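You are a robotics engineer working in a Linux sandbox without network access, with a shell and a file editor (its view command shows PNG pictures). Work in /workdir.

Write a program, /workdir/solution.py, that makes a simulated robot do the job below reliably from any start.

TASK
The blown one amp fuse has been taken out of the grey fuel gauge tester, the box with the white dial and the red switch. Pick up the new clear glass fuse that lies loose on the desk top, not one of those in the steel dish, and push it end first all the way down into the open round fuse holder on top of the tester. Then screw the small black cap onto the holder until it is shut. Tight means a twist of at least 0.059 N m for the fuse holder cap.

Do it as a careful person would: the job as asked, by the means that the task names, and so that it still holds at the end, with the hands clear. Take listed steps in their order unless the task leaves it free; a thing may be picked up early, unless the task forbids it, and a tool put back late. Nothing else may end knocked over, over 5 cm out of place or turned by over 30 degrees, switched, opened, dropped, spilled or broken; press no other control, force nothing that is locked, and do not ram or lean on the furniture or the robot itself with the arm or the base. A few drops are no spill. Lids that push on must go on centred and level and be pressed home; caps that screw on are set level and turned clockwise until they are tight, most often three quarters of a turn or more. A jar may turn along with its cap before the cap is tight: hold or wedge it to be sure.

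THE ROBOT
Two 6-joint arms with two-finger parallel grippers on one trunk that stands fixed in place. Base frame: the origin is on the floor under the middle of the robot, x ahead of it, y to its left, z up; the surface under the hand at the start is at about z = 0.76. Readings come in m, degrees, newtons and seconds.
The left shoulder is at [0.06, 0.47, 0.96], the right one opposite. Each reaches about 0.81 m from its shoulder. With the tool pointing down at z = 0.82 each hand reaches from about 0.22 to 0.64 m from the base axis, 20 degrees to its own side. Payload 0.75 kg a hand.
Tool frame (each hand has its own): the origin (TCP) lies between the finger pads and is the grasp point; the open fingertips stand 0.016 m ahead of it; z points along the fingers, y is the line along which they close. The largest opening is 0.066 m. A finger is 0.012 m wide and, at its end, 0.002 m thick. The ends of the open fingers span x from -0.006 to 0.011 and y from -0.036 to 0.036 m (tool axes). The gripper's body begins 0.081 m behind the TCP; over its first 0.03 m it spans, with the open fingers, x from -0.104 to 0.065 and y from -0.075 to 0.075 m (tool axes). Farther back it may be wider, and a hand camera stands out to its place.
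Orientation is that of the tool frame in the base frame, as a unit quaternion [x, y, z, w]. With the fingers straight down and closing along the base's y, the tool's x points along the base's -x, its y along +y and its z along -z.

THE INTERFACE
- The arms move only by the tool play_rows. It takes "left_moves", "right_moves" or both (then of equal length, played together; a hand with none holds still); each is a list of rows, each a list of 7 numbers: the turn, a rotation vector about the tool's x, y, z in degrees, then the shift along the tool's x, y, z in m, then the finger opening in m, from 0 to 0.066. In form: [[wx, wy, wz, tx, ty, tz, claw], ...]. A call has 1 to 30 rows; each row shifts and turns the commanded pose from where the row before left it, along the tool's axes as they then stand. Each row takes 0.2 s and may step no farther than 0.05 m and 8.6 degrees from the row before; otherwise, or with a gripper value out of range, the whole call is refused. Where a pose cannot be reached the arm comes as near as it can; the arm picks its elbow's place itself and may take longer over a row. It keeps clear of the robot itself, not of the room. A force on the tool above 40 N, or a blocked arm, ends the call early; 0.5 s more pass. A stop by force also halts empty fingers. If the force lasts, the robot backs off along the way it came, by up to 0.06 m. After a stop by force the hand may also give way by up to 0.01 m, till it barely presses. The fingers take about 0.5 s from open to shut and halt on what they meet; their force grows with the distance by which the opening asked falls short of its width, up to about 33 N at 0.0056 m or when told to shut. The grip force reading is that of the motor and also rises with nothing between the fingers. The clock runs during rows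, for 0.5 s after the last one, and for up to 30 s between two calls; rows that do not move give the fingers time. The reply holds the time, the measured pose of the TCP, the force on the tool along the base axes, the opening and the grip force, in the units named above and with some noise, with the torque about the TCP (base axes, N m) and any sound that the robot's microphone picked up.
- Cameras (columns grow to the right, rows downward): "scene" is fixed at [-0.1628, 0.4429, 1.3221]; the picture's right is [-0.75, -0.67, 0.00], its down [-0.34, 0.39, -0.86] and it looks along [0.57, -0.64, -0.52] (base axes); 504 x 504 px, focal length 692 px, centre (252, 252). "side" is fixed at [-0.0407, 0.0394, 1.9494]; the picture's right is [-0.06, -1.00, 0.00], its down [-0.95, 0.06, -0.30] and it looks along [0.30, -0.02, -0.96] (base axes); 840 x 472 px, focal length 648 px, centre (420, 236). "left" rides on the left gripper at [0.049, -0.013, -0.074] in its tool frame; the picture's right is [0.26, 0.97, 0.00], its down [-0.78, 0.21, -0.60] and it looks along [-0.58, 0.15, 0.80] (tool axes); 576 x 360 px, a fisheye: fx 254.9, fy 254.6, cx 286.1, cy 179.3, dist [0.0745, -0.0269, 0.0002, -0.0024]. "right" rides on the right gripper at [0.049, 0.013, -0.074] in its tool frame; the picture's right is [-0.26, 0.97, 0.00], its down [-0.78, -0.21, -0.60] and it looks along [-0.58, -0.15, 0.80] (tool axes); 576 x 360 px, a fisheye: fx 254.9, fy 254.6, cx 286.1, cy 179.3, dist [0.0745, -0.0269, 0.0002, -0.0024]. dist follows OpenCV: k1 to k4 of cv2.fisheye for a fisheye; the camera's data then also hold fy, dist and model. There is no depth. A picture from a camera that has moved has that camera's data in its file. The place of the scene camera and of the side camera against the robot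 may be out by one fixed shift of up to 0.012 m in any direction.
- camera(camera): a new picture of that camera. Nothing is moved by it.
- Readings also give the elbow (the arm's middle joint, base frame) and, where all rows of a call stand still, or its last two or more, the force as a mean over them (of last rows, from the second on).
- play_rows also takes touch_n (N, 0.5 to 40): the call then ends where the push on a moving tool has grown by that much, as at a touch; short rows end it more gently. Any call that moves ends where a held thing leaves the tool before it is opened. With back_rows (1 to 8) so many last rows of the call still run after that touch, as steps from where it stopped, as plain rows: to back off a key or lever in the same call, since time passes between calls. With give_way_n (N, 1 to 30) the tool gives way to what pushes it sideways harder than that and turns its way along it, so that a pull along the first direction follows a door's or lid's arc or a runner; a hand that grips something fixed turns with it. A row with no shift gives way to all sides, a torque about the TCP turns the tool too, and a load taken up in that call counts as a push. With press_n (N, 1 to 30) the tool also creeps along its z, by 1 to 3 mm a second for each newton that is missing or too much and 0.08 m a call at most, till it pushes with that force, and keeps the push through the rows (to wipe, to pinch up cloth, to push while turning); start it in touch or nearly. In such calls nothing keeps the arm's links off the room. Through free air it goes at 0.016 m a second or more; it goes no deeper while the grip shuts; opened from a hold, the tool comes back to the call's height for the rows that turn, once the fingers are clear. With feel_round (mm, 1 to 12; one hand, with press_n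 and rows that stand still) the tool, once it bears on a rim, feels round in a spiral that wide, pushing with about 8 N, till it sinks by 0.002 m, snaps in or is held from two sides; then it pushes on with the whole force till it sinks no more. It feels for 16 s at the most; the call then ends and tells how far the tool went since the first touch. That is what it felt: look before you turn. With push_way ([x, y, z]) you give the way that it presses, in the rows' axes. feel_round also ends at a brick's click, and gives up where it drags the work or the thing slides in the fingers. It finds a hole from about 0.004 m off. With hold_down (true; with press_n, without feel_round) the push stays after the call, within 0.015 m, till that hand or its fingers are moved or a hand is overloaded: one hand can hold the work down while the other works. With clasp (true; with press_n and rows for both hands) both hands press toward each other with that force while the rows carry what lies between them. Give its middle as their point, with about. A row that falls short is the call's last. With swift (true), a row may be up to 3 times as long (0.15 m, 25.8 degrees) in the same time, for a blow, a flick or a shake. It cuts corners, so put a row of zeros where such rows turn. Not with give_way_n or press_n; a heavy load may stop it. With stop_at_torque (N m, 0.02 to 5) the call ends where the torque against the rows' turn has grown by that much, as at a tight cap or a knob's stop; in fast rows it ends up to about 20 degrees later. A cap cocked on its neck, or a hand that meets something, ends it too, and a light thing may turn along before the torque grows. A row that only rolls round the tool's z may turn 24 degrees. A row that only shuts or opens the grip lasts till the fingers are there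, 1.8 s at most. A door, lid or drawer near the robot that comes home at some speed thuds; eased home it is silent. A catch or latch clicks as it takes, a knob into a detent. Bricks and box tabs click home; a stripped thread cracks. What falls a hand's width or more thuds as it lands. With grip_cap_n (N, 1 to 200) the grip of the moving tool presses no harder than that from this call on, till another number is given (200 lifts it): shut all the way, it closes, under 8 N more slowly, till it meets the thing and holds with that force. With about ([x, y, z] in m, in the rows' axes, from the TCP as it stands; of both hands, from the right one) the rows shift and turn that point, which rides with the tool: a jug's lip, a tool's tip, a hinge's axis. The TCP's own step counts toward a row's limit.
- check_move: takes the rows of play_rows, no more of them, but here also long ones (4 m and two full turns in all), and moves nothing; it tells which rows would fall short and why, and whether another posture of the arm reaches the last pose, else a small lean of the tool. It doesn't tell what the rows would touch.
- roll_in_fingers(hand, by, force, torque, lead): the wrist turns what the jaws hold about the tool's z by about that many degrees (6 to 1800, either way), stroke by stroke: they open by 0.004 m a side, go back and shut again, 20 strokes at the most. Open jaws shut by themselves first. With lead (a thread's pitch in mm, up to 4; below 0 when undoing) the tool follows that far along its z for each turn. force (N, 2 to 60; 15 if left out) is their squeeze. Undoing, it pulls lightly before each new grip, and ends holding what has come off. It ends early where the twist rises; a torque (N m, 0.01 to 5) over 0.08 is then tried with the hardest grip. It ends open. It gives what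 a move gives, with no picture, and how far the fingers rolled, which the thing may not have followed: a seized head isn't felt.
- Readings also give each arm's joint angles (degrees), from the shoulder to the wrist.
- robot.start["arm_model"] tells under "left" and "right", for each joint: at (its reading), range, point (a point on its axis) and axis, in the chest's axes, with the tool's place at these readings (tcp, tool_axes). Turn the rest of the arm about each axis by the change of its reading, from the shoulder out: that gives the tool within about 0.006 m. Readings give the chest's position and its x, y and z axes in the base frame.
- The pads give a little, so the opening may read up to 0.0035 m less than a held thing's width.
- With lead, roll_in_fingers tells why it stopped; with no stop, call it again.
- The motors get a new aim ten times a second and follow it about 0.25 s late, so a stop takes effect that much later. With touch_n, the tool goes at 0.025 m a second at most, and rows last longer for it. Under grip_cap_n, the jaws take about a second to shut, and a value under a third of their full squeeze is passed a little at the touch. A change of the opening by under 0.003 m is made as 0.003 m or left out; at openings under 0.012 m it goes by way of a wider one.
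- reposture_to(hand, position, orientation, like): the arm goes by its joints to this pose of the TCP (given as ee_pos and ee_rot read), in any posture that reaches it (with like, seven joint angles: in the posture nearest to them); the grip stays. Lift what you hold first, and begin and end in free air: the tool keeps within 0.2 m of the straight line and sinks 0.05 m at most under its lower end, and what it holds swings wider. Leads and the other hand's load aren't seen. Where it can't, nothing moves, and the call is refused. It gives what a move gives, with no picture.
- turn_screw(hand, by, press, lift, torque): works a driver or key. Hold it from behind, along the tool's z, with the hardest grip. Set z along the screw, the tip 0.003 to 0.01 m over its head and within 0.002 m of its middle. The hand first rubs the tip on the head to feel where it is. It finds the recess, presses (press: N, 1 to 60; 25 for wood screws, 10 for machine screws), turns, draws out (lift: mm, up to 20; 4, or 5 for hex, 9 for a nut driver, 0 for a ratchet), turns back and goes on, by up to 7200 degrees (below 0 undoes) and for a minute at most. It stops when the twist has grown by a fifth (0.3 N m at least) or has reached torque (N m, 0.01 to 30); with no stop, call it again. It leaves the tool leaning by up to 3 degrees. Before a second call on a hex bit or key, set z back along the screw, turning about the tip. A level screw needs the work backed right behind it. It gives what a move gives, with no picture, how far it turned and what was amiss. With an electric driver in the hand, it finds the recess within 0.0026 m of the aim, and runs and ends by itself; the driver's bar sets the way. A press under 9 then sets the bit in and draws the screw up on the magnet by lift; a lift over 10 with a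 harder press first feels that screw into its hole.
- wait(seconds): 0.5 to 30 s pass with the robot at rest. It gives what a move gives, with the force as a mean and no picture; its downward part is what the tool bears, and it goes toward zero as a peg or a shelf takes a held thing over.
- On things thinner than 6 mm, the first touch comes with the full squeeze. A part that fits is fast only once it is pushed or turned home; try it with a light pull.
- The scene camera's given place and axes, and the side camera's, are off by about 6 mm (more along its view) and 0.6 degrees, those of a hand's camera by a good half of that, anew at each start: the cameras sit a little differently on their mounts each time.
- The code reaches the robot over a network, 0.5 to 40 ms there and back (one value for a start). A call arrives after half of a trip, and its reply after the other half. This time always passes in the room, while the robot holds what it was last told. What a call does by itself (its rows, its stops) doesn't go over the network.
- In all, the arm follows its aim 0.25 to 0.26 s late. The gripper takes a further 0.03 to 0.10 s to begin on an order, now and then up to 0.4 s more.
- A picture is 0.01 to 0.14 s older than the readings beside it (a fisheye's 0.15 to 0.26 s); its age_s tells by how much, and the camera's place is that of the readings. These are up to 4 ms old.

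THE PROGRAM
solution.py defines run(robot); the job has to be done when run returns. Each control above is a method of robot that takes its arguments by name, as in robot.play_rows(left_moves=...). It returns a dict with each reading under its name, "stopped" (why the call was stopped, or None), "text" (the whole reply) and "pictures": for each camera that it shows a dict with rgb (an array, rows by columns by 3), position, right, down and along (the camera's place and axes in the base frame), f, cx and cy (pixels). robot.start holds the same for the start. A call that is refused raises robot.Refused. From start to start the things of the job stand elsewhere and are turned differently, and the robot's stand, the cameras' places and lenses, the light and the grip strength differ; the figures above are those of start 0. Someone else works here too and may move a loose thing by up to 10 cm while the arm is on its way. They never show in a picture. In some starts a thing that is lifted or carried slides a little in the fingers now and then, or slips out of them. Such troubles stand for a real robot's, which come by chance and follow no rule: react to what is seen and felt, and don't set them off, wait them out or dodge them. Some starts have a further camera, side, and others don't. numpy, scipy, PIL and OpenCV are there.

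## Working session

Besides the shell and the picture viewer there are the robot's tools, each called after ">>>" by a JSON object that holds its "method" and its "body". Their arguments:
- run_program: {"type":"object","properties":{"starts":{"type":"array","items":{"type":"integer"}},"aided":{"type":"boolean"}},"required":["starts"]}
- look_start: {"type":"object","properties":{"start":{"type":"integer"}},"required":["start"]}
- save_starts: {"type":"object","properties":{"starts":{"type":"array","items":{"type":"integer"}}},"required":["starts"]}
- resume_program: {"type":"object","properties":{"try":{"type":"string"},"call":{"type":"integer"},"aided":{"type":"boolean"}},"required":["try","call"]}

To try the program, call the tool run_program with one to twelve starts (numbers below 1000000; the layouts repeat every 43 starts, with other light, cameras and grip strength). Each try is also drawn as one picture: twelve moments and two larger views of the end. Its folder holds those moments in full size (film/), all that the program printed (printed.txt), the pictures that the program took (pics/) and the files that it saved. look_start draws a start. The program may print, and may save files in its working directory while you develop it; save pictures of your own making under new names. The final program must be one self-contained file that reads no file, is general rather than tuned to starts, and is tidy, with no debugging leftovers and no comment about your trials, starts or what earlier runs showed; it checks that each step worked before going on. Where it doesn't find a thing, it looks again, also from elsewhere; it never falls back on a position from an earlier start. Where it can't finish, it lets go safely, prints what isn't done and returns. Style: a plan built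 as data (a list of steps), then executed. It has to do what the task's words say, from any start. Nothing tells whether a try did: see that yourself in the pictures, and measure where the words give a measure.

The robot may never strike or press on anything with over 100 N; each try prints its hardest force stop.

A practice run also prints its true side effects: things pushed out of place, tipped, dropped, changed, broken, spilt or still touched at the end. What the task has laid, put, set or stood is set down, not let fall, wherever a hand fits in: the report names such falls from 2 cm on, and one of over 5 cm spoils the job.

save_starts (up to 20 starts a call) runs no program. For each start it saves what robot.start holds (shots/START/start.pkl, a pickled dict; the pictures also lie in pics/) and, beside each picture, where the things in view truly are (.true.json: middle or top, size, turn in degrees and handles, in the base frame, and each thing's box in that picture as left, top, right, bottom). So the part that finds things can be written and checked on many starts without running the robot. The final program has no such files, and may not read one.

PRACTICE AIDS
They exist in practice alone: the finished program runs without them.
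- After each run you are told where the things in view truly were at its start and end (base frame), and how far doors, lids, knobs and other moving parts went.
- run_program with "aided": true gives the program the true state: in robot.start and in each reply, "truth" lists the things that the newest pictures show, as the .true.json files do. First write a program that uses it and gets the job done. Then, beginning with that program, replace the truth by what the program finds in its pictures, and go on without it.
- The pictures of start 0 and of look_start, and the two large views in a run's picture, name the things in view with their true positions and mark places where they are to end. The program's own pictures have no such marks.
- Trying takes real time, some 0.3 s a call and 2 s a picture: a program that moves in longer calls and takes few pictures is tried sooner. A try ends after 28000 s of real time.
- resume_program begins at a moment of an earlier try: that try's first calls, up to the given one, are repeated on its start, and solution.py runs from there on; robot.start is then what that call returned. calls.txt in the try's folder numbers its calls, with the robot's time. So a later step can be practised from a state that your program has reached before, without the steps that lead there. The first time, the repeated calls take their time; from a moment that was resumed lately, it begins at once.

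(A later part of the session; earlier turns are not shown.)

>>> {"method": "run_program", "body": {"starts": [364,365,366,368,369,370,372,358]}}

```text
start 364: the program ran to its end; ended at 395 s after 371 calls; force stops 0; side effects: none; picture: runs/047_start364/film.png
truly, at the start (base frame, m): one amp fuse middle [0.37, -0.11, 0.763], turned -90.0 degrees; tester fuse holder top [0.37, 0.034, 0.794], turned -143.0 degrees; fuel gauge tester middle [0.428, 0.043, 0.795], turned -143.0 degrees; tester switch middle [0.402, 0.058, 0.814], turned to -10.0 degrees (shut -10.0, open 10.0); fuel gauge needle middle [0.46, 0.08, 0.812], turned to -0.0 degrees (shut 0.0, open 100.0); tester battery middle [0.49, 0.036, 0.796], turned -143.0 degrees; fuse holder cap middle [0.44, -0.13, 0.77], turned -90.0 degrees; test probe middle [0.514, 0.212, 0.768], turned 108.0 degrees; test probe middle [0.539, 0.203, 0.768], turned 104.0 degrees; red lead plug middle [0.628, 0.22, 0.797], turned -70.0 degrees; black lead plug middle [0.61, 0.252, 0.797], turned -70.0 degrees; smoked five amp fuse middle [0.61, -0.138, 0.767], turned -90.0 degrees; five amp fuse middle [0.61, -0.114, 0.767], turned -85.0 degrees; fuse dish middle [0.61, -0.115, 0.77], turned -90.0 degrees; fifteen amp fuse middle [0.614, -0.126, 0.767], turned -95.0 degrees; smoked one amp fuse middle [0.635, -0.12, 0.767], turned 0.0 degrees
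truly, at the end (base frame, m): one amp fuse middle [0.371, 0.034, 0.81], turned -129.0 degrees; tester fuse holder top [0.371, 0.034, 0.794], turned -142.0 degrees; fuel gauge tester middle [0.429, 0.043, 0.795], turned -142.0 degrees; test probe middle [0.514, 0.212, 0.768], turned 108.0 degrees; tester switch middle [0.403, 0.058, 0.814], turned to -10.0 degrees (shut -10.0, open 10.0); fuse holder cap middle [0.371, 0.034, 0.821], turned 76.0 degrees; fuel gauge needle middle [0.46, 0.081, 0.812], turned to 0.0 degrees (shut 0.0, open 100.0); test probe middle [0.539, 0.203, 0.768], turned 104.0 degrees
truly, parts that move: tester switch turns from -10 (shut) to 10 (open) degrees: -10 at the start, -10 to -10 on the way, -10 at the end; fuel gauge needle turns from 0 (shut) to 100 (open) degrees: -0 at the start, -0 to -0 on the way, 0 at the end; monitor power key slides from 0 (shut) to 1 (open) mm: -0 at the start, -0 to -0 on the way, -0 at the end; soldering iron power key slides from 0 (shut) to 1 (open) mm: -0 at the start, -0 to -0 on the way, -0 at the end; multimeter dial turns from 0 (shut) to 135 (open) degrees: 0 at the start, 0 to 0 on the way, 0 at the end
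the cap is tight: after 195 degrees the twist has risen by 0.16 N m

start 365: the program ran to its end; ended at 521 s after 495 calls; force stops 0; side effects: none; picture: runs/047_start365/film.png
truly, at the start (base frame, m): one amp fuse middle [0.42, -0.01, 0.763], turned -90.0 degrees; tester fuse holder top [0.437, 0.122, 0.794], turned 16.0 degrees; fuel gauge tester middle [0.379, 0.135, 0.795], turned 16.0 degrees; tester battery middle [0.324, 0.163, 0.796], turned 16.0 degrees; fuel gauge needle middle [0.336, 0.111, 0.812], turned to -0.0 degrees (shut 0.0, open 100.0); tester switch middle [0.398, 0.111, 0.814], turned to -10.0 degrees (shut -10.0, open 10.0); fuse holder cap middle [0.49, -0.03, 0.77], turned -90.0 degrees; test probe middle [0.564, 0.312, 0.768], turned 108.0 degrees; test probe middle [0.589, 0.303, 0.768], turned 104.0 degrees; smoked five amp fuse middle [0.66, -0.038, 0.767], turned -90.0 degrees; five amp fuse middle [0.66, -0.014, 0.767], turned -85.0 degrees; fuse dish middle [0.66, -0.015, 0.77], turned -90.0 degrees; fifteen amp fuse middle [0.664, -0.026, 0.767], turned -95.0 degrees; black lead plug middle [0.66, 0.352, 0.797], turned -70.0 degrees; smoked one amp fuse middle [0.685, -0.02, 0.767], turned 0.0 degrees; red lead plug middle [0.678, 0.32, 0.797], turned -70.0 degrees
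truly, at the end (base frame, m): one amp fuse middle [0.437, 0.122, 0.81], turned 133.0 degrees; tester fuse holder top [0.437, 0.122, 0.794], turned 16.0 degrees; fuel gauge tester middle [0.379, 0.135, 0.795], turned 16.0 degrees; tester battery middle [0.324, 0.163, 0.796], turned 16.0 degrees; fuel gauge needle middle [0.336, 0.111, 0.812], turned to 0.0 degrees (shut 0.0, open 100.0); tester switch middle [0.398, 0.111, 0.814], turned to -10.0 degrees (shut -10.0, open 10.0); fuse holder cap middle [0.437, 0.122, 0.821], turned 96.0 degrees; test probe middle [0.564, 0.312, 0.768], turned 108.0 degrees
truly, parts that move: fuel gauge needle turns from 0 (shut) to 100 (open) degrees: -0 at the start, -0 to -0 on the way, 0 at the end; tester switch turns from -10 (shut) to 10 (open) degrees: -10 at the start, -10 to -10 on the way, -10 at the end; keyboard tray slides from 0 (shut) to 280 (open) mm: 0 at the start, 0 to 0 on the way, 0 at the end; monitor power key slides from 0 (shut) to 1 (open) mm: -0 at the start, -0 to -0 on the way, -0 at the end; soldering iron power key slides from 0 (shut) to 1 (open) mm: -0 at the start, -0 to -0 on the way, -0 at the end; multimeter dial turns from 0 (shut) to 135 (open) degrees: 0 at the start, 0 to 0 on the way, 0 at the end
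the cap is tight: after 185 degrees the twist has risen by 0.17 N m

start 366: the program ran to its end; ended at 470 s after 450 calls; force stops 0; side effects: none; picture: runs/047_start366/film.png
truly, at the start (base frame, m): one amp fuse middle [0.42, -0.01, 0.763], turned -90.0 degrees; tester fuse holder top [0.453, 0.06, 0.794], turned 3.0 degrees; fuel gauge tester middle [0.4, 0.086, 0.795], turned 3.0 degrees; tester battery middle [0.353, 0.127, 0.796], turned 3.0 degrees; fuel gauge needle middle [0.352, 0.073, 0.812], turned to -0.0 degrees (shut 0.0, open 100.0); tester switch middle [0.412, 0.058, 0.814], turned to -10.0 degrees (shut -10.0, open 10.0); fuse holder cap middle [0.49, -0.03, 0.77], turned -90.0 degrees; test probe middle [0.564, 0.312, 0.768], turned 108.0 degrees; test probe middle [0.59, 0.303, 0.768], turned 104.0 degrees; black lead plug middle [0.66, 0.352, 0.797], turned -70.0 degrees; red lead plug middle [0.678, 0.32, 0.797], turned -70.0 degrees; smoked five amp fuse middle [0.66, -0.038, 0.767], turned -90.0 degrees; five amp fuse middle [0.66, -0.014, 0.767], turned -85.0 degrees; fifteen amp fuse middle [0.664, -0.026, 0.767], turned -95.0 degrees; fuse dish middle [0.66, -0.015, 0.77], turned -90.0 degrees
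truly, at the end (base frame, m): one amp fuse middle [0.456, 0.061, 0.81], turned -91.0 degrees; tester fuse holder top [0.456, 0.061, 0.794], turned -2.0 degrees; fuel gauge tester middle [0.405, 0.091, 0.795], turned -2.0 degrees; tester battery middle [0.361, 0.135, 0.796], turned -2.0 degrees; fuel gauge needle middle [0.356, 0.081, 0.812], turned to 0.0 degrees (shut 0.0, open 100.0); test probe middle [0.564, 0.312, 0.768], turned 108.0 degrees; tester switch middle [0.415, 0.062, 0.814], turned to -10.0 degrees (shut -10.0, open 10.0)
truly, parts that move: fuel gauge needle turns from 0 (shut) to 100 (open) degrees: -0 at the start, -0 to -0 on the way, 0 at the end; tester switch turns from -10 (shut) to 10 (open) degrees: -10 at the start, -10 to -10 on the way, -10 at the end; monitor power key slides from 0 (shut) to 1 (open) mm: -0 at the start, -0 to -0 on the way, -0 at the end; soldering iron power key slides from 0 (shut) to 1 (open) mm: -0 at the start, -0 to -0 on the way, -0 at the end
the cap is tight: after 205 degrees the twist has risen by 0.22 N m

start 368: the program ran to its end; ended at 360 s after 343 calls; force stops 0; side effects: none; picture: runs/047_start368/film.png
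truly, at the start (base frame, m): one amp fuse middle [0.42, -0.11, 0.763], turned -90.0 degrees; tester fuse holder top [0.372, 0.1, 0.794], turned -177.0 degrees; fuel gauge tester middle [0.426, 0.075, 0.795], turned -177.0 degrees; tester switch middle [0.413, 0.102, 0.814], turned to -10.0 degrees (shut -10.0, open 10.0); fuel gauge needle middle [0.473, 0.088, 0.812], turned to -0.0 degrees (shut 0.0, open 100.0); fuse holder cap middle [0.49, -0.13, 0.77], turned -90.0 degrees; tester battery middle [0.473, 0.035, 0.796], turned -177.0 degrees; test probe middle [0.564, 0.212, 0.768], turned 108.0 degrees; smoked five amp fuse middle [0.66, -0.138, 0.767], turned -90.0 degrees; test probe middle [0.589, 0.203, 0.768], turned 104.0 degrees; five amp fuse middle [0.66, -0.114, 0.767], turned -85.0 degrees; fuse dish middle [0.66, -0.115, 0.77], turned -90.0 degrees; fifteen amp fuse middle [0.664, -0.126, 0.767], turned -95.0 degrees; smoked one amp fuse middle [0.685, -0.12, 0.767], turned 0.0 degrees; red lead plug middle [0.678, 0.22, 0.797], turned -70.0 degrees; soldering iron middle [0.771, -0.28, 0.8], turned 0.0 degrees
truly, at the end (base frame, m): one amp fuse middle [0.372, 0.1, 0.81], turned -153.0 degrees; tester fuse holder top [0.372, 0.1, 0.794], turned -176.0 degrees; fuel gauge tester middle [0.426, 0.075, 0.795], turned -176.0 degrees; fuse holder cap middle [0.372, 0.1, 0.821], turned 81.0 degrees; tester switch middle [0.413, 0.102, 0.814], turned to -10.0 degrees (shut -10.0, open 10.0); fuel gauge needle middle [0.473, 0.089, 0.812], turned to 0.0 degrees (shut 0.0, open 100.0)
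truly, parts that move: tester switch turns from -10 (shut) to 10 (open) degrees: -10 at the start, -10 to -10 on the way, -10 at the end; fuel gauge needle turns from 0 (shut) to 100 (open) degrees: -0 at the start, -0 to -0 on the way, 0 at the end; multimeter dial turns from 0 (shut) to 135 (open) degrees: 0 at the start, 0 to 0 on the way, 0 at the end; monitor power key slides from 0 (shut) to 1 (open) mm: -0 at the start, -0 to -0 on the way, -0 at the end
the cap is tight: after 195 degrees the twist has risen by 0.17 N m

start 369: the program ran to its end; ended at 393 s after 375 calls; force stops 0; side effects: none; picture: runs/047_start369/film.png
truly, at the start (base frame, m): one amp fuse middle [0.42, -0.11, 0.763], turned -90.0 degrees; tester fuse holder top [0.391, 0.053, 0.794], turned -86.0 degrees; fuel gauge tester middle [0.415, 0.107, 0.795], turned -86.0 degrees; fuse holder cap middle [0.49, -0.13, 0.77], turned -90.0 degrees; fuel gauge needle middle [0.401, 0.154, 0.812], turned to -0.0 degrees (shut 0.0, open 100.0); tester switch middle [0.388, 0.093, 0.814], turned to -10.0 degrees (shut -10.0, open 10.0); tester battery middle [0.454, 0.155, 0.796], turned -86.0 degrees; smoked five amp fuse middle [0.66, -0.138, 0.767], turned -90.0 degrees; five amp fuse middle [0.66, -0.114, 0.767], turned -85.0 degrees; fuse dish middle [0.66, -0.115, 0.77], turned -90.0 degrees; fifteen amp fuse middle [0.664, -0.126, 0.767], turned -95.0 degrees; smoked one amp fuse middle [0.685, -0.12, 0.767], turned 0.0 degrees; test probe middle [0.564, 0.212, 0.768], turned 108.0 degrees; soldering iron middle [0.771, -0.28, 0.8], turned 0.0 degrees; test probe middle [0.589, 0.203, 0.768], turned 104.0 degrees; monitor power key middle [0.79, -0.087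, 0.842], slid to -0.0 (shut 0.0, open 0.001)
truly, at the end (base frame, m): one amp fuse middle [0.399, 0.057, 0.81], turned -158.0 degrees; tester fuse holder top [0.399, 0.057, 0.794], turned -84.0 degrees; fuel gauge tester middle [0.422, 0.111, 0.795], turned -84.0 degrees; fuel gauge needle middle [0.407, 0.158, 0.812], turned to 0.0 degrees (shut 0.0, open 100.0); tester battery middle [0.46, 0.16, 0.796], turned -84.0 degrees; tester switch middle [0.395, 0.097, 0.814], turned to -10.0 degrees (shut -10.0, open 10.0); fuse holder cap middle [0.399, 0.057, 0.821], turned 113.0 degrees
truly, parts that move: fuel gauge needle turns from 0 (shut) to 100 (open) degrees: -0 at the start, -0 to -0 on the way, 0 at the end; tester switch turns from -10 (shut) to 10 (open) degrees: -10 at the start, -10 to -10 on the way, -10 at the end; monitor power key slides from 0 (shut) to 1 (open) mm: -0 at the start, -0 to -0 on the way, -0 at the end; multimeter dial turns from 0 (shut) to 135 (open) degrees: 0 at the start, 0 to 0 on the way, 0 at the end; soldering iron power key slides from 0 (shut) to 1 (open) mm: -0 at the start, -0 to -0 on the way, -0 at the end
the cap is tight: after 210 degrees the twist has risen by 0.21 N m

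start 370: the program ran to its end; ended at 377 s after 370 calls; force stops 0; side effects: none; picture: runs/047_start370/film.png
truly, at the start (base frame, m): one amp fuse middle [0.339, 0.255, 0.763], turned -45.0 degrees; tester fuse holder top [0.33, 0.314, 0.794], turned 45.0 degrees; fuel gauge tester middle [0.273, 0.298, 0.795], turned 45.0 degrees; tester switch middle [0.301, 0.286, 0.814], turned to -10.0 degrees (shut -10.0, open 10.0); fuel gauge needle middle [0.247, 0.257, 0.812], turned to -0.0 degrees (shut 0.0, open 100.0); tester battery middle [0.211, 0.297, 0.796], turned 45.0 degrees; red lead plug middle [0.288, 0.671, 0.797], turned -25.0 degrees; test probe middle [0.238, 0.596, 0.768], turned 149.0 degrees; fuse holder cap middle [0.403, 0.29, 0.77], turned -45.0 degrees; test probe middle [0.213, 0.584, 0.768], turned 153.0 degrees; five amp fuse middle [0.512, 0.422, 0.767], turned -40.0 degrees; fuse dish middle [0.512, 0.421, 0.77], turned -45.0 degrees; monitor power key middle [0.585, 0.533, 0.842], slid to -0.0 (shut 0.0, open 0.001); black lead plug middle [0.253, 0.68, 0.797], turned -25.0 degrees; fifteen amp fuse middle [0.523, 0.416, 0.767], turned -50.0 degrees; smoked one amp fuse middle [0.534, 0.435, 0.767], turned 45.0 degrees
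truly, at the end (base frame, m): one amp fuse middle [0.331, 0.315, 0.81], turned 38.0 degrees; tester fuse holder top [0.331, 0.315, 0.794], turned 45.0 degrees; fuel gauge tester middle [0.274, 0.299, 0.795], turned 45.0 degrees; fuse holder cap middle [0.331, 0.315, 0.821], turned 150.0 degrees; tester switch middle [0.302, 0.286, 0.814], turned to -10.0 degrees (shut -10.0, open 10.0); fuel gauge needle middle [0.248, 0.257, 0.812], turned to 0.0 degrees (shut 0.0, open 100.0); tester battery middle [0.212, 0.297, 0.796], turned 45.0 degrees; test probe middle [0.213, 0.584, 0.768], turned 153.0 degrees; test probe middle [0.238, 0.596, 0.768], turned 149.0 degrees; red lead plug middle [0.288, 0.671, 0.797], turned -25.0 degrees; black lead plug middle [0.253, 0.68, 0.797], turned -25.0 degrees; five amp fuse middle [0.512, 0.422, 0.767], turned -40.0 degrees; fuse dish middle [0.512, 0.421, 0.77], turned -45.0 degrees; fifteen amp fuse middle [0.523, 0.416, 0.767], turned -50.0 degrees; smoked five amp fuse middle [0.529, 0.405, 0.767], turned -45.0 degrees; smoked one amp fuse middle [0.534, 0.435, 0.767], turned 45.0 degrees
truly, parts that move: tester switch turns from -10 (shut) to 10 (open) degrees: -10 at the start, -10 to -10 on the way, -10 at the end; fuel gauge needle turns from 0 (shut) to 100 (open) degrees: -0 at the start, -0 to -0 on the way, 0 at the end; monitor power key slides from 0 (shut) to 1 (open) mm: -0 at the start, -0 to -0 on the way, -0 at the end; monitor screen turns from -4 (shut) to 14 (open) degrees: 0 at the start, 0 to 0 on the way, 0 at the end; multimeter dial turns from 0 (shut) to 135 (open) degrees: 0 at the start, 0 to 0 on the way, 0 at the end; soldering iron power key slides from 0 (shut) to 1 (open) mm: -0 at the start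, -0 to -0 on the way, -0 at the end
the cap is tight: after 190 degrees the twist has risen by 0.24 N m

start 372: the program ran to its end; ended at 532 s after 482 calls; force stops 0; side effects: none; picture: runs/047_start372/film.png
truly, at the start (base frame, m): one amp fuse middle [0.37, -0.16, 0.763], turned -90.0 degrees; tester fuse holder top [0.447, 0.154, 0.794], turned 97.0 degrees; fuel gauge tester middle [0.425, 0.099, 0.795], turned 97.0 degrees; fuse holder cap middle [0.44, -0.18, 0.77], turned -90.0 degrees; tester battery middle [0.388, 0.049, 0.796], turned 97.0 degrees; tester switch middle [0.452, 0.113, 0.814], turned to -10.0 degrees (shut -10.0, open 10.0); fuel gauge needle middle [0.441, 0.052, 0.812], turned to -0.0 degrees (shut 0.0, open 100.0); smoked five amp fuse middle [0.61, -0.188, 0.767], turned -90.0 degrees; five amp fuse middle [0.61, -0.164, 0.767], turned -85.0 degrees; fuse dish middle [0.61, -0.165, 0.77], turned -90.0 degrees; smoked one amp fuse middle [0.635, -0.17, 0.767], turned 0.0 degrees; test probe middle [0.514, 0.162, 0.768], turned 108.0 degrees; soldering iron middle [0.721, -0.33, 0.8], turned 0.0 degrees; test probe middle [0.539, 0.153, 0.768], turned 104.0 degrees
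truly, at the end (base frame, m): one amp fuse middle [0.448, 0.154, 0.81], turned -8.0 degrees; tester fuse holder top [0.447, 0.153, 0.794], turned 97.0 degrees; fuel gauge tester middle [0.425, 0.098, 0.795], turned 97.0 degrees; fuse holder cap middle [0.447, 0.153, 0.821], turned 80.0 degrees; tester switch middle [0.452, 0.113, 0.814], turned to -10.0 degrees (shut -10.0, open 10.0)
truly, parts that move: tester switch turns from -10 (shut) to 10 (open) degrees: -10 at the start, -10 to -10 on the way, -10 at the end; fuel gauge needle turns from 0 (shut) to 100 (open) degrees: -0 at the start, -0 to -0 on the way, 0 at the end; multimeter dial turns from 0 (shut) to 135 (open) degrees: 0 at the start, 0 to 0 on the way, 0 at the end; monitor power key slides from 0 (shut) to 1 (open) mm: -0 at the start, -0 to -0 on the way, -0 at the end; soldering iron power key slides from 0 (shut) to 1 (open) mm: -0 at the start, -0 to -0 on the way, -0 at the end; monitor screen turns from -4 (shut) to 14 (open) degrees: 0 at the start, 0 to 0 on the way, 0 at the end
the cap is tight: after 205 degrees the twist has risen by 0.16 N m

start 358: the program ran to its end; ended at 452 s after 417 calls; force stops 0; side effects: none; picture: runs/047_start358/film.png
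truly, at the start (base frame, m): one amp fuse middle [0.37, -0.06, 0.763], turned -90.0 degrees; tester fuse holder top [0.382, 0.136, 0.794], turned 83.0 degrees; fuel gauge tester middle [0.348, 0.087, 0.795], turned 83.0 degrees; fuel gauge needle middle [0.353, 0.038, 0.812], turned to -0.0 degrees (shut 0.0, open 100.0); fuse holder cap middle [0.44, -0.08, 0.77], turned -90.0 degrees; tester battery middle [0.3, 0.047, 0.796], turned 83.0 degrees; tester switch middle [0.377, 0.095, 0.814], turned to -10.0 degrees (shut -10.0, open 10.0); smoked five amp fuse middle [0.61, -0.088, 0.767], turned -90.0 degrees; five amp fuse middle [0.61, -0.064, 0.767], turned -85.0 degrees; fuse dish middle [0.61, -0.065, 0.77], turned -90.0 degrees; fifteen amp fuse middle [0.614, -0.076, 0.767], turned -95.0 degrees; smoked one amp fuse middle [0.635, -0.07, 0.767], turned 0.0 degrees; test probe middle [0.514, 0.262, 0.768], turned 108.0 degrees; test probe middle [0.539, 0.253, 0.768], turned 104.0 degrees; soldering iron middle [0.721, -0.23, 0.8], turned 0.0 degrees; black lead plug middle [0.61, 0.302, 0.797], turned -70.0 degrees
truly, at the end (base frame, m): one amp fuse middle [0.383, 0.134, 0.81], turned -160.0 degrees; tester fuse holder top [0.383, 0.135, 0.794], turned 83.0 degrees; fuel gauge tester middle [0.349, 0.087, 0.795], turned 83.0 degrees; fuse holder cap middle [0.383, 0.135, 0.821], turned 160.0 degrees; tester switch middle [0.378, 0.094, 0.814], turned to -10.0 degrees (shut -10.0, open 10.0); test probe middle [0.514, 0.262, 0.768], turned 108.0 degrees; test probe middle [0.539, 0.253, 0.768], turned 104.0 degrees; tester battery middle [0.301, 0.047, 0.796], turned 83.0 degrees; fuel gauge needle middle [0.354, 0.038, 0.812], turned to 0.0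 degrees (shut 0.0, open 100.0)
truly, parts that move: fuel gauge needle turns from 0 (shut) to 100 (open) degrees: -0 at the start, -0 to -0 on the way, 0 at the end; tester switch turns from -10 (shut) to 10 (open) degrees: -10 at the start, -10 to -10 on the way, -10 at the end; multimeter dial turns from 0 (shut) to 135 (open) degrees: 0 at the start, 0 to 0 on the way, 0 at the end; monitor power key slides from 0 (shut) to 1 (open) mm: -0 at the start, -0 to -0 on the way, -0 at the end; soldering iron power key slides from 0 (shut) to 1 (open) mm: -0 at the start, -0 to -0 on the way, -0 at the end
the cap is tight: after 205 degrees the twist has risen by 0.17 N m
```

>>> {"method": "run_program", "body": {"starts": [30,31,32,33,34,35]}}

```text
start 30: the program ran to its end; ended at 473 s after 446 calls; force stops 0; side effects: none; picture: runs/048_start30/film.png
truly, at the start (base frame, m): one amp fuse middle [0.42, -0.06, 0.763], turned -90.0 degrees; tester fuse holder top [0.448, 0.095, 0.794], turned -83.0 degrees; fuel gauge tester middle [0.47, 0.15, 0.795], turned -83.0 degrees; fuel gauge needle middle [0.454, 0.196, 0.812], turned to -0.0 degrees (shut 0.0, open 100.0); tester switch middle [0.443, 0.136, 0.814], turned to -10.0 degrees (shut -10.0, open 10.0); fuse holder cap middle [0.49, -0.08, 0.77], turned -90.0 degrees; tester battery middle [0.508, 0.2, 0.796], turned -83.0 degrees; test probe middle [0.564, 0.262, 0.768], turned 108.0 degrees; test probe middle [0.59, 0.253, 0.768], turned 104.0 degrees; black lead plug middle [0.66, 0.302, 0.797], turned -70.0 degrees; five amp fuse middle [0.66, -0.064, 0.767], turned -85.0 degrees; smoked five amp fuse middle [0.66, -0.088, 0.767], turned -90.0 degrees; fuse dish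 middle [0.66, -0.065, 0.77], turned -90.0 degrees; red lead plug middle [0.678, 0.27, 0.797], turned -70.0 degrees; fifteen amp fuse middle [0.664, -0.076, 0.767], turned -95.0 degrees; smoked one amp fuse middle [0.685, -0.07, 0.767], turned 0.0 degrees
truly, at the end (base frame, m): one amp fuse middle [0.449, 0.095, 0.81], turned -171.0 degrees; tester fuse holder top [0.449, 0.095, 0.794], turned -83.0 degrees; fuel gauge tester middle [0.471, 0.15, 0.795], turned -83.0 degrees; fuel gauge needle middle [0.454, 0.196, 0.812], turned to 0.0 degrees (shut 0.0, open 100.0); tester switch middle [0.444, 0.135, 0.814], turned to -10.0 degrees (shut -10.0, open 10.0); tester battery middle [0.508, 0.2, 0.796], turned -83.0 degrees; fuse holder cap middle [0.449, 0.095, 0.821], turned 156.0 degrees; test probe middle [0.564, 0.262, 0.768], turned 108.0 degrees
truly, parts that move: fuel gauge needle turns from 0 (shut) to 100 (open) degrees: -0 at the start, -0 to -0 on the way, 0 at the end; tester switch turns from -10 (shut) to 10 (open) degrees: -10 at the start, -10 to -10 on the way, -10 at the end; soldering iron power key slides from 0 (shut) to 1 (open) mm: -0 at the start, -0 to -0 on the way, -0 at the end; monitor power key slides from 0 (shut) to 1 (open) mm: -0 at the start, -0 to -0 on the way, -0 at the end; multimeter dial turns from 0 (shut) to 135 (open) degrees: 0 at the start, 0 to 0 on the way, 0 at the end
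the cap is tight: after 175 degrees the twist has risen by 0.16 N m

start 31: the program ran to its end; ended at 593 s after 537 calls; force stops 0; side effects: none; picture: runs/048_start31/film.png
truly, at the start (base frame, m): one amp fuse middle [0.37, -0.16, 0.763], turned -90.0 degrees; tester fuse holder top [0.398, 0.152, 0.794], turned 121.0 degrees; fuel gauge tester middle [0.4, 0.093, 0.795], turned 121.0 degrees; tester switch middle [0.419, 0.117, 0.814], turned to -10.0 degrees (shut -10.0, open 10.0); fuel gauge needle middle [0.434, 0.057, 0.812], turned to -0.0 degrees (shut 0.0, open 100.0); tester battery middle [0.386, 0.032, 0.796], turned 121.0 degrees; fuse holder cap middle [0.44, -0.18, 0.77], turned -90.0 degrees; test probe middle [0.514, 0.162, 0.768], turned 108.0 degrees; test probe middle [0.539, 0.153, 0.768], turned 104.0 degrees; black lead plug middle [0.61, 0.202, 0.797], turned -70.0 degrees; red lead plug middle [0.628, 0.17, 0.797], turned -70.0 degrees; multimeter dial middle [0.663, 0.205, 0.801], turned to 0.0 degrees (shut 0.0, open 135.0); five amp fuse middle [0.61, -0.164, 0.767], turned -85.0 degrees; fuse dish middle [0.61, -0.165, 0.77], turned -90.0 degrees; smoked five amp fuse middle [0.61, -0.188, 0.767], turned -90.0 degrees; fifteen amp fuse middle [0.614, -0.176, 0.767], turned -95.0 degrees
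truly, at the end (base frame, m): one amp fuse middle [0.398, 0.152, 0.81], turned 112.0 degrees; tester fuse holder top [0.398, 0.151, 0.794], turned 121.0 degrees; fuel gauge tester middle [0.4, 0.092, 0.795], turned 121.0 degrees; fuse holder cap middle [0.398, 0.151, 0.821], turned 43.0 degrees; tester switch middle [0.419, 0.116, 0.814], turned to -10.0 degrees (shut -10.0, open 10.0)
truly, parts that move: tester switch turns from -10 (shut) to 10 (open) degrees: -10 at the start, -10 to -10 on the way, -10 at the end; fuel gauge needle turns from 0 (shut) to 100 (open) degrees: -0 at the start, -0 to -0 on the way, 0 at the end; multimeter dial turns from 0 (shut) to 135 (open) degrees: 0 at the start, 0 to 0 on the way, 0 at the end; monitor power key slides from 0 (shut) to 1 (open) mm: -0 at the start, -0 to -0 on the way, -0 at the end; soldering iron power key slides from 0 (shut) to 1 (open) mm: -0 at the start, -0 to -0 on the way, -0 at the end; monitor screen turns from -4 (shut) to 14 (open) degrees: 0 at the start, 0 to 0 on the way, 0 at the end
the cap is tight: after 190 degrees the twist has risen by 0.17 N m

start 32: the program ran to its end; ended at 416 s after 419 calls; force stops 0; side effects: none; picture: runs/048_start32/film.png
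truly, at the start (base frame, m): one amp fuse middle [0.37, -0.01, 0.763], turned -90.0 degrees; tester fuse holder top [0.48, 0.149, 0.794], turned 85.0 degrees; fuel gauge tester middle [0.447, 0.1, 0.795], turned 85.0 degrees; tester battery middle [0.4, 0.059, 0.796], turned 85.0 degrees; fuel gauge needle middle [0.453, 0.051, 0.812], turned to -0.0 degrees (shut 0.0, open 100.0); fuse holder cap middle [0.44, -0.03, 0.77], turned -90.0 degrees; tester switch middle [0.476, 0.109, 0.814], turned to -10.0 degrees (shut -10.0, open 10.0); smoked five amp fuse middle [0.61, -0.038, 0.767], turned -90.0 degrees; five amp fuse middle [0.61, -0.014, 0.767], turned -85.0 degrees; fuse dish middle [0.61, -0.015, 0.77], turned -90.0 degrees; fifteen amp fuse middle [0.614, -0.026, 0.767], turned -95.0 degrees; test probe middle [0.514, 0.312, 0.768], turned 108.0 degrees; test probe middle [0.539, 0.303, 0.768], turned 104.0 degrees; smoked one amp fuse middle [0.635, -0.02, 0.767], turned 0.0 degrees; black lead plug middle [0.61, 0.352, 0.797], turned -70.0 degrees; red lead plug middle [0.628, 0.32, 0.797], turned -70.0 degrees
truly, at the end (base frame, m): one amp fuse middle [0.482, 0.147, 0.81], turned 5.0 degrees; tester fuse holder top [0.482, 0.147, 0.794], turned 84.0 degrees; fuel gauge tester middle [0.448, 0.099, 0.795], turned 84.0 degrees; test probe middle [0.514, 0.312, 0.768], turned 108.0 degrees; fuse holder cap middle [0.482, 0.147, 0.821], turned 133.0 degrees; test probe middle [0.539, 0.303, 0.768], turned 104.0 degrees; shop rag middle [0.558, -0.521, 0.771], its own corners [[0.586, -0.516, 0.761], [0.653, -0.573, 0.761], [0.55, -0.567, 0.771], [0.49, -0.5, 0.761]], 52% lying open; black lead plug middle [0.61, 0.352, 0.797], turned -70.0 degrees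; tester switch middle [0.478, 0.107, 0.814], turned to -10.0 degrees (shut -10.0, open 10.0)
truly, parts that move: fuel gauge needle turns from 0 (shut) to 100 (open) degrees: -0 at the start, -0 to -0 on the way, 0 at the end; tester switch turns from -10 (shut) to 10 (open) degrees: -10 at the start, -10 to -10 on the way, -10 at the end; soldering iron power key slides from 0 (shut) to 1 (open) mm: -0 at the start, -0 to -0 on the way, -0 at the end; monitor power key slides from 0 (shut) to 1 (open) mm: -0 at the start, -0 to -0 on the way, -0 at the end; multimeter dial turns from 0 (shut) to 135 (open) degrees: 0 at the start, 0 to 0 on the way, 0 at the end
the cap is tight: after 195 degrees the twist has risen by 0.25 N m

start 33: the program ran to its end; ended at 485 s after 451 calls; force stops 0; side effects: none; picture: runs/048_start33/film.png
truly, at the start (base frame, m): one amp fuse middle [0.47, -0.06, 0.763], turned -90.0 degrees; tester fuse holder top [0.353, 0.061, 0.794], turned -149.0 degrees; fuel gauge tester middle [0.412, 0.063, 0.795], turned -149.0 degrees; tester switch middle [0.388, 0.082, 0.814], turned to -10.0 degrees (shut -10.0, open 10.0); fuel gauge needle middle [0.448, 0.097, 0.812], turned to -0.0 degrees (shut 0.0, open 100.0); tester battery middle [0.473, 0.049, 0.796], turned -149.0 degrees; fuse holder cap middle [0.54, -0.08, 0.77], turned -90.0 degrees; test probe middle [0.614, 0.262, 0.768], turned 108.0 degrees; test probe middle [0.639, 0.253, 0.768], turned 104.0 degrees
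truly, at the end (base frame, m): one amp fuse middle [0.353, 0.062, 0.81], turned -144.0 degrees; tester fuse holder top [0.353, 0.062, 0.794], turned -150.0 degrees; fuel gauge tester middle [0.412, 0.063, 0.795], turned -150.0 degrees; tester switch middle [0.388, 0.082, 0.814], turned to -10.0 degrees (shut -10.0, open 10.0); fuse holder cap middle [0.353, 0.062, 0.821], turned -164.0 degrees; fuel gauge needle middle [0.448, 0.097, 0.812], turned to 0.0 degrees (shut 0.0, open 100.0)
truly, parts that move: tester switch turns from -10 (shut) to 10 (open) degrees: -10 at the start, -10 to -10 on the way, -10 at the end; fuel gauge needle turns from 0 (shut) to 100 (open) degrees: -0 at the start, -0 to -0 on the way, 0 at the end; monitor power key slides from 0 (shut) to 1 (open) mm: -0 at the start, -0 to -0 on the way, -0 at the end; soldering iron power key slides from 0 (shut) to 1 (open) mm: -0 at the start, -0 to -0 on the way, -0 at the end; multimeter dial turns from 0 (shut) to 135 (open) degrees: 0 at the start, 0 to 0 on the way, 0 at the end
the cap is tight: after 205 degrees the twist has risen by 0.19 N m

start 34: the program ran to its end; ended at 446 s after 415 calls; force stops 0; side effects: none; picture: runs/048_start34/film.png
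truly, at the start (base frame, m): one amp fuse middle [0.37, -0.06, 0.763], turned -90.0 degrees; tester fuse holder top [0.405, 0.122, 0.794], turned 127.0 degrees; fuel gauge tester middle [0.414, 0.064, 0.795], turned 127.0 degrees; fuse holder cap middle [0.44, -0.08, 0.77], turned -90.0 degrees; tester battery middle [0.407, 0.002, 0.796], turned 127.0 degrees; fuel gauge needle middle [0.451, 0.032, 0.812], turned to -0.0 degrees (shut 0.0, open 100.0); tester switch middle [0.43, 0.09, 0.814], turned to -10.0 degrees (shut -10.0, open 10.0); smoked five amp fuse middle [0.61, -0.088, 0.767], turned -90.0 degrees; fifteen amp fuse middle [0.614, -0.076, 0.767], turned -95.0 degrees; five amp fuse middle [0.61, -0.064, 0.767], turned -85.0 degrees; fuse dish middle [0.61, -0.065, 0.77], turned -90.0 degrees; smoked one amp fuse middle [0.635, -0.07, 0.767], turned 0.0 degrees; soldering iron middle [0.721, -0.23, 0.8], turned 0.0 degrees; monitor power key middle [0.74, -0.037, 0.842], slid to -0.0 (shut 0.0, open 0.001); solder dispenser middle [0.72, -0.311, 0.768], turned -10.0 degrees; soldering iron stand middle [0.73, -0.23, 0.785], turned 0.0 degrees
truly, at the end (base frame, m): one amp fuse middle [0.403, 0.127, 0.81], turned 139.0 degrees; tester fuse holder top [0.403, 0.127, 0.794], turned 126.0 degrees; fuel gauge tester middle [0.41, 0.068, 0.795], turned 126.0 degrees; fuse holder cap middle [0.403, 0.127, 0.821], turned -138.0 degrees; test probe middle [0.514, 0.262, 0.768], turned 108.0 degrees; tester switch middle [0.427, 0.094, 0.814], turned to -10.0 degrees (shut -10.0, open 10.0); test probe middle [0.54, 0.253, 0.768], turned 104.0 degrees; black lead plug middle [0.61, 0.302, 0.797], turned -70.0 degrees; shop rag middle [0.558, -0.571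, 0.771], its own corners [[0.585, -0.567, 0.761], [0.653, -0.624, 0.761], [0.55, -0.617, 0.771], [0.49, -0.55, 0.761]], 52% lying open
truly, parts that move: fuel gauge needle turns from 0 (shut) to 100 (open) degrees: -0 at the start, -0 to -0 on the way, 0 at the end; tester switch turns from -10 (shut) to 10 (open) degrees: -10 at the start, -10 to -10 on the way, -10 at the end; monitor power key slides from 0 (shut) to 1 (open) mm: -0 at the start, -0 to -0 on the way, -0 at the end; multimeter dial turns from 0 (shut) to 135 (open) degrees: 0 at the start, 0 to 0 on the way, 0 at the end
the cap is tight: after 190 degrees the twist has risen by 0.16 N m

start 35: the program ran to its end; ended at 454 s after 413 calls; force stops 0; side effects: none; picture: runs/048_start35/film.png
truly, at the start (base frame, m): one amp fuse middle [0.42, -0.11, 0.763], turned -90.0 degrees; tester fuse holder top [0.404, 0.128, 0.794], turned 127.0 degrees; fuel gauge tester middle [0.413, 0.07, 0.795], turned 127.0 degrees; tester switch middle [0.428, 0.096, 0.814], turned to -10.0 degrees (shut -10.0, open 10.0); fuel gauge needle middle [0.451, 0.038, 0.812], turned to -0.0 degrees (shut 0.0, open 100.0); tester battery middle [0.406, 0.008, 0.796], turned 127.0 degrees; fuse holder cap middle [0.49, -0.13, 0.77], turned -90.0 degrees; test probe middle [0.564, 0.212, 0.768], turned 108.0 degrees; test probe middle [0.589, 0.203, 0.768], turned 104.0 degrees; smoked five amp fuse middle [0.66, -0.138, 0.767], turned -90.0 degrees; five amp fuse middle [0.66, -0.114, 0.767], turned -85.0 degrees; fuse dish middle [0.66, -0.115, 0.77], turned -90.0 degrees; fifteen amp fuse middle [0.664, -0.126, 0.767], turned -95.0 degrees; black lead plug middle [0.66, 0.252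, 0.797], turned -70.0 degrees; red lead plug middle [0.678, 0.22, 0.797], turned -70.0 degrees; smoked one amp fuse middle [0.685, -0.12, 0.767], turned 0.0 degrees
truly, at the end (base frame, m): one amp fuse middle [0.405, 0.128, 0.81], turned 156.0 degrees; tester fuse holder top [0.404, 0.128, 0.794], turned 127.0 degrees; fuel gauge tester middle [0.413, 0.069, 0.795], turned 127.0 degrees; fuse holder cap middle [0.404, 0.128, 0.821], turned -122.0 degrees; tester switch middle [0.429, 0.095, 0.814], turned to -10.0 degrees (shut -10.0, open 10.0)
truly, parts that move: tester switch turns from -10 (shut) to 10 (open) degrees: -10 at the start, -10 to -10 on the way, -10 at the end; fuel gauge needle turns from 0 (shut) to 100 (open) degrees: -0 at the start, -0 to -0 on the way, 0 at the end; multimeter dial turns from 0 (shut) to 135 (open) degrees: 0 at the start, 0 to 0 on the way, 0 at the end; monitor power key slides from 0 (shut) to 1 (open) mm: -0 at the start, -0 to -0 on the way, -0 at the end
the cap is tight: after 175 degrees the twist has risen by 0.16 N m
```

```bash
cd /workdir && cmp solution.py /tmp/final_047.py && echo same && wc -l solution.py && ls runs 2>/dev/null | tail -5; ls | head -50; cat dev/ends.py
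```

```text
same
1538 solution.py
048_start31
048_start32
048_start33
048_start34
048_start35
__pycache__
dev
parts
pics
runs
shots
solution.py
start0
tools_truth.py
view
exec(open('dev/lib.py').read())
import os
ims=[]
for d in sorted(g for a in sys.argv[1:] for g in glob.glob(f'runs/{a}*')):
    im=cv2.imread(d+'/film.png')[600:,120:520].astype(int); last=cv2.imread(sorted(glob.glob(d+'/film/*.png'))[-1])
    ys,xs=np.nonzero((im[...,2]>200)&(im[...,0]>150)&(im[...,1]<60))
    g=np.argwhere((im[...,1]>220)&(im[...,0]<90)&(im[...,2]<90))
    if len(g): x=g[:,1].min()+4; y=g[g[:,1]<=g[:,1].min()+1][:,0].mean()
    else: x,y=200,200
    k=last.shape[0]/400; x,y=int(x*k+(last.shape[1]-last.shape[0])/2),int(y*k)
    c=np.pad(last,((60,60),(60,60),(0,0)))[y+10:y+100,x+10:x+110,::-1]
    ims.append(label(show(c,3,0.6),os.path.basename(d)))
sheet(ims,min(5,len(ims)) if len(ims)!=6 else 3)
```

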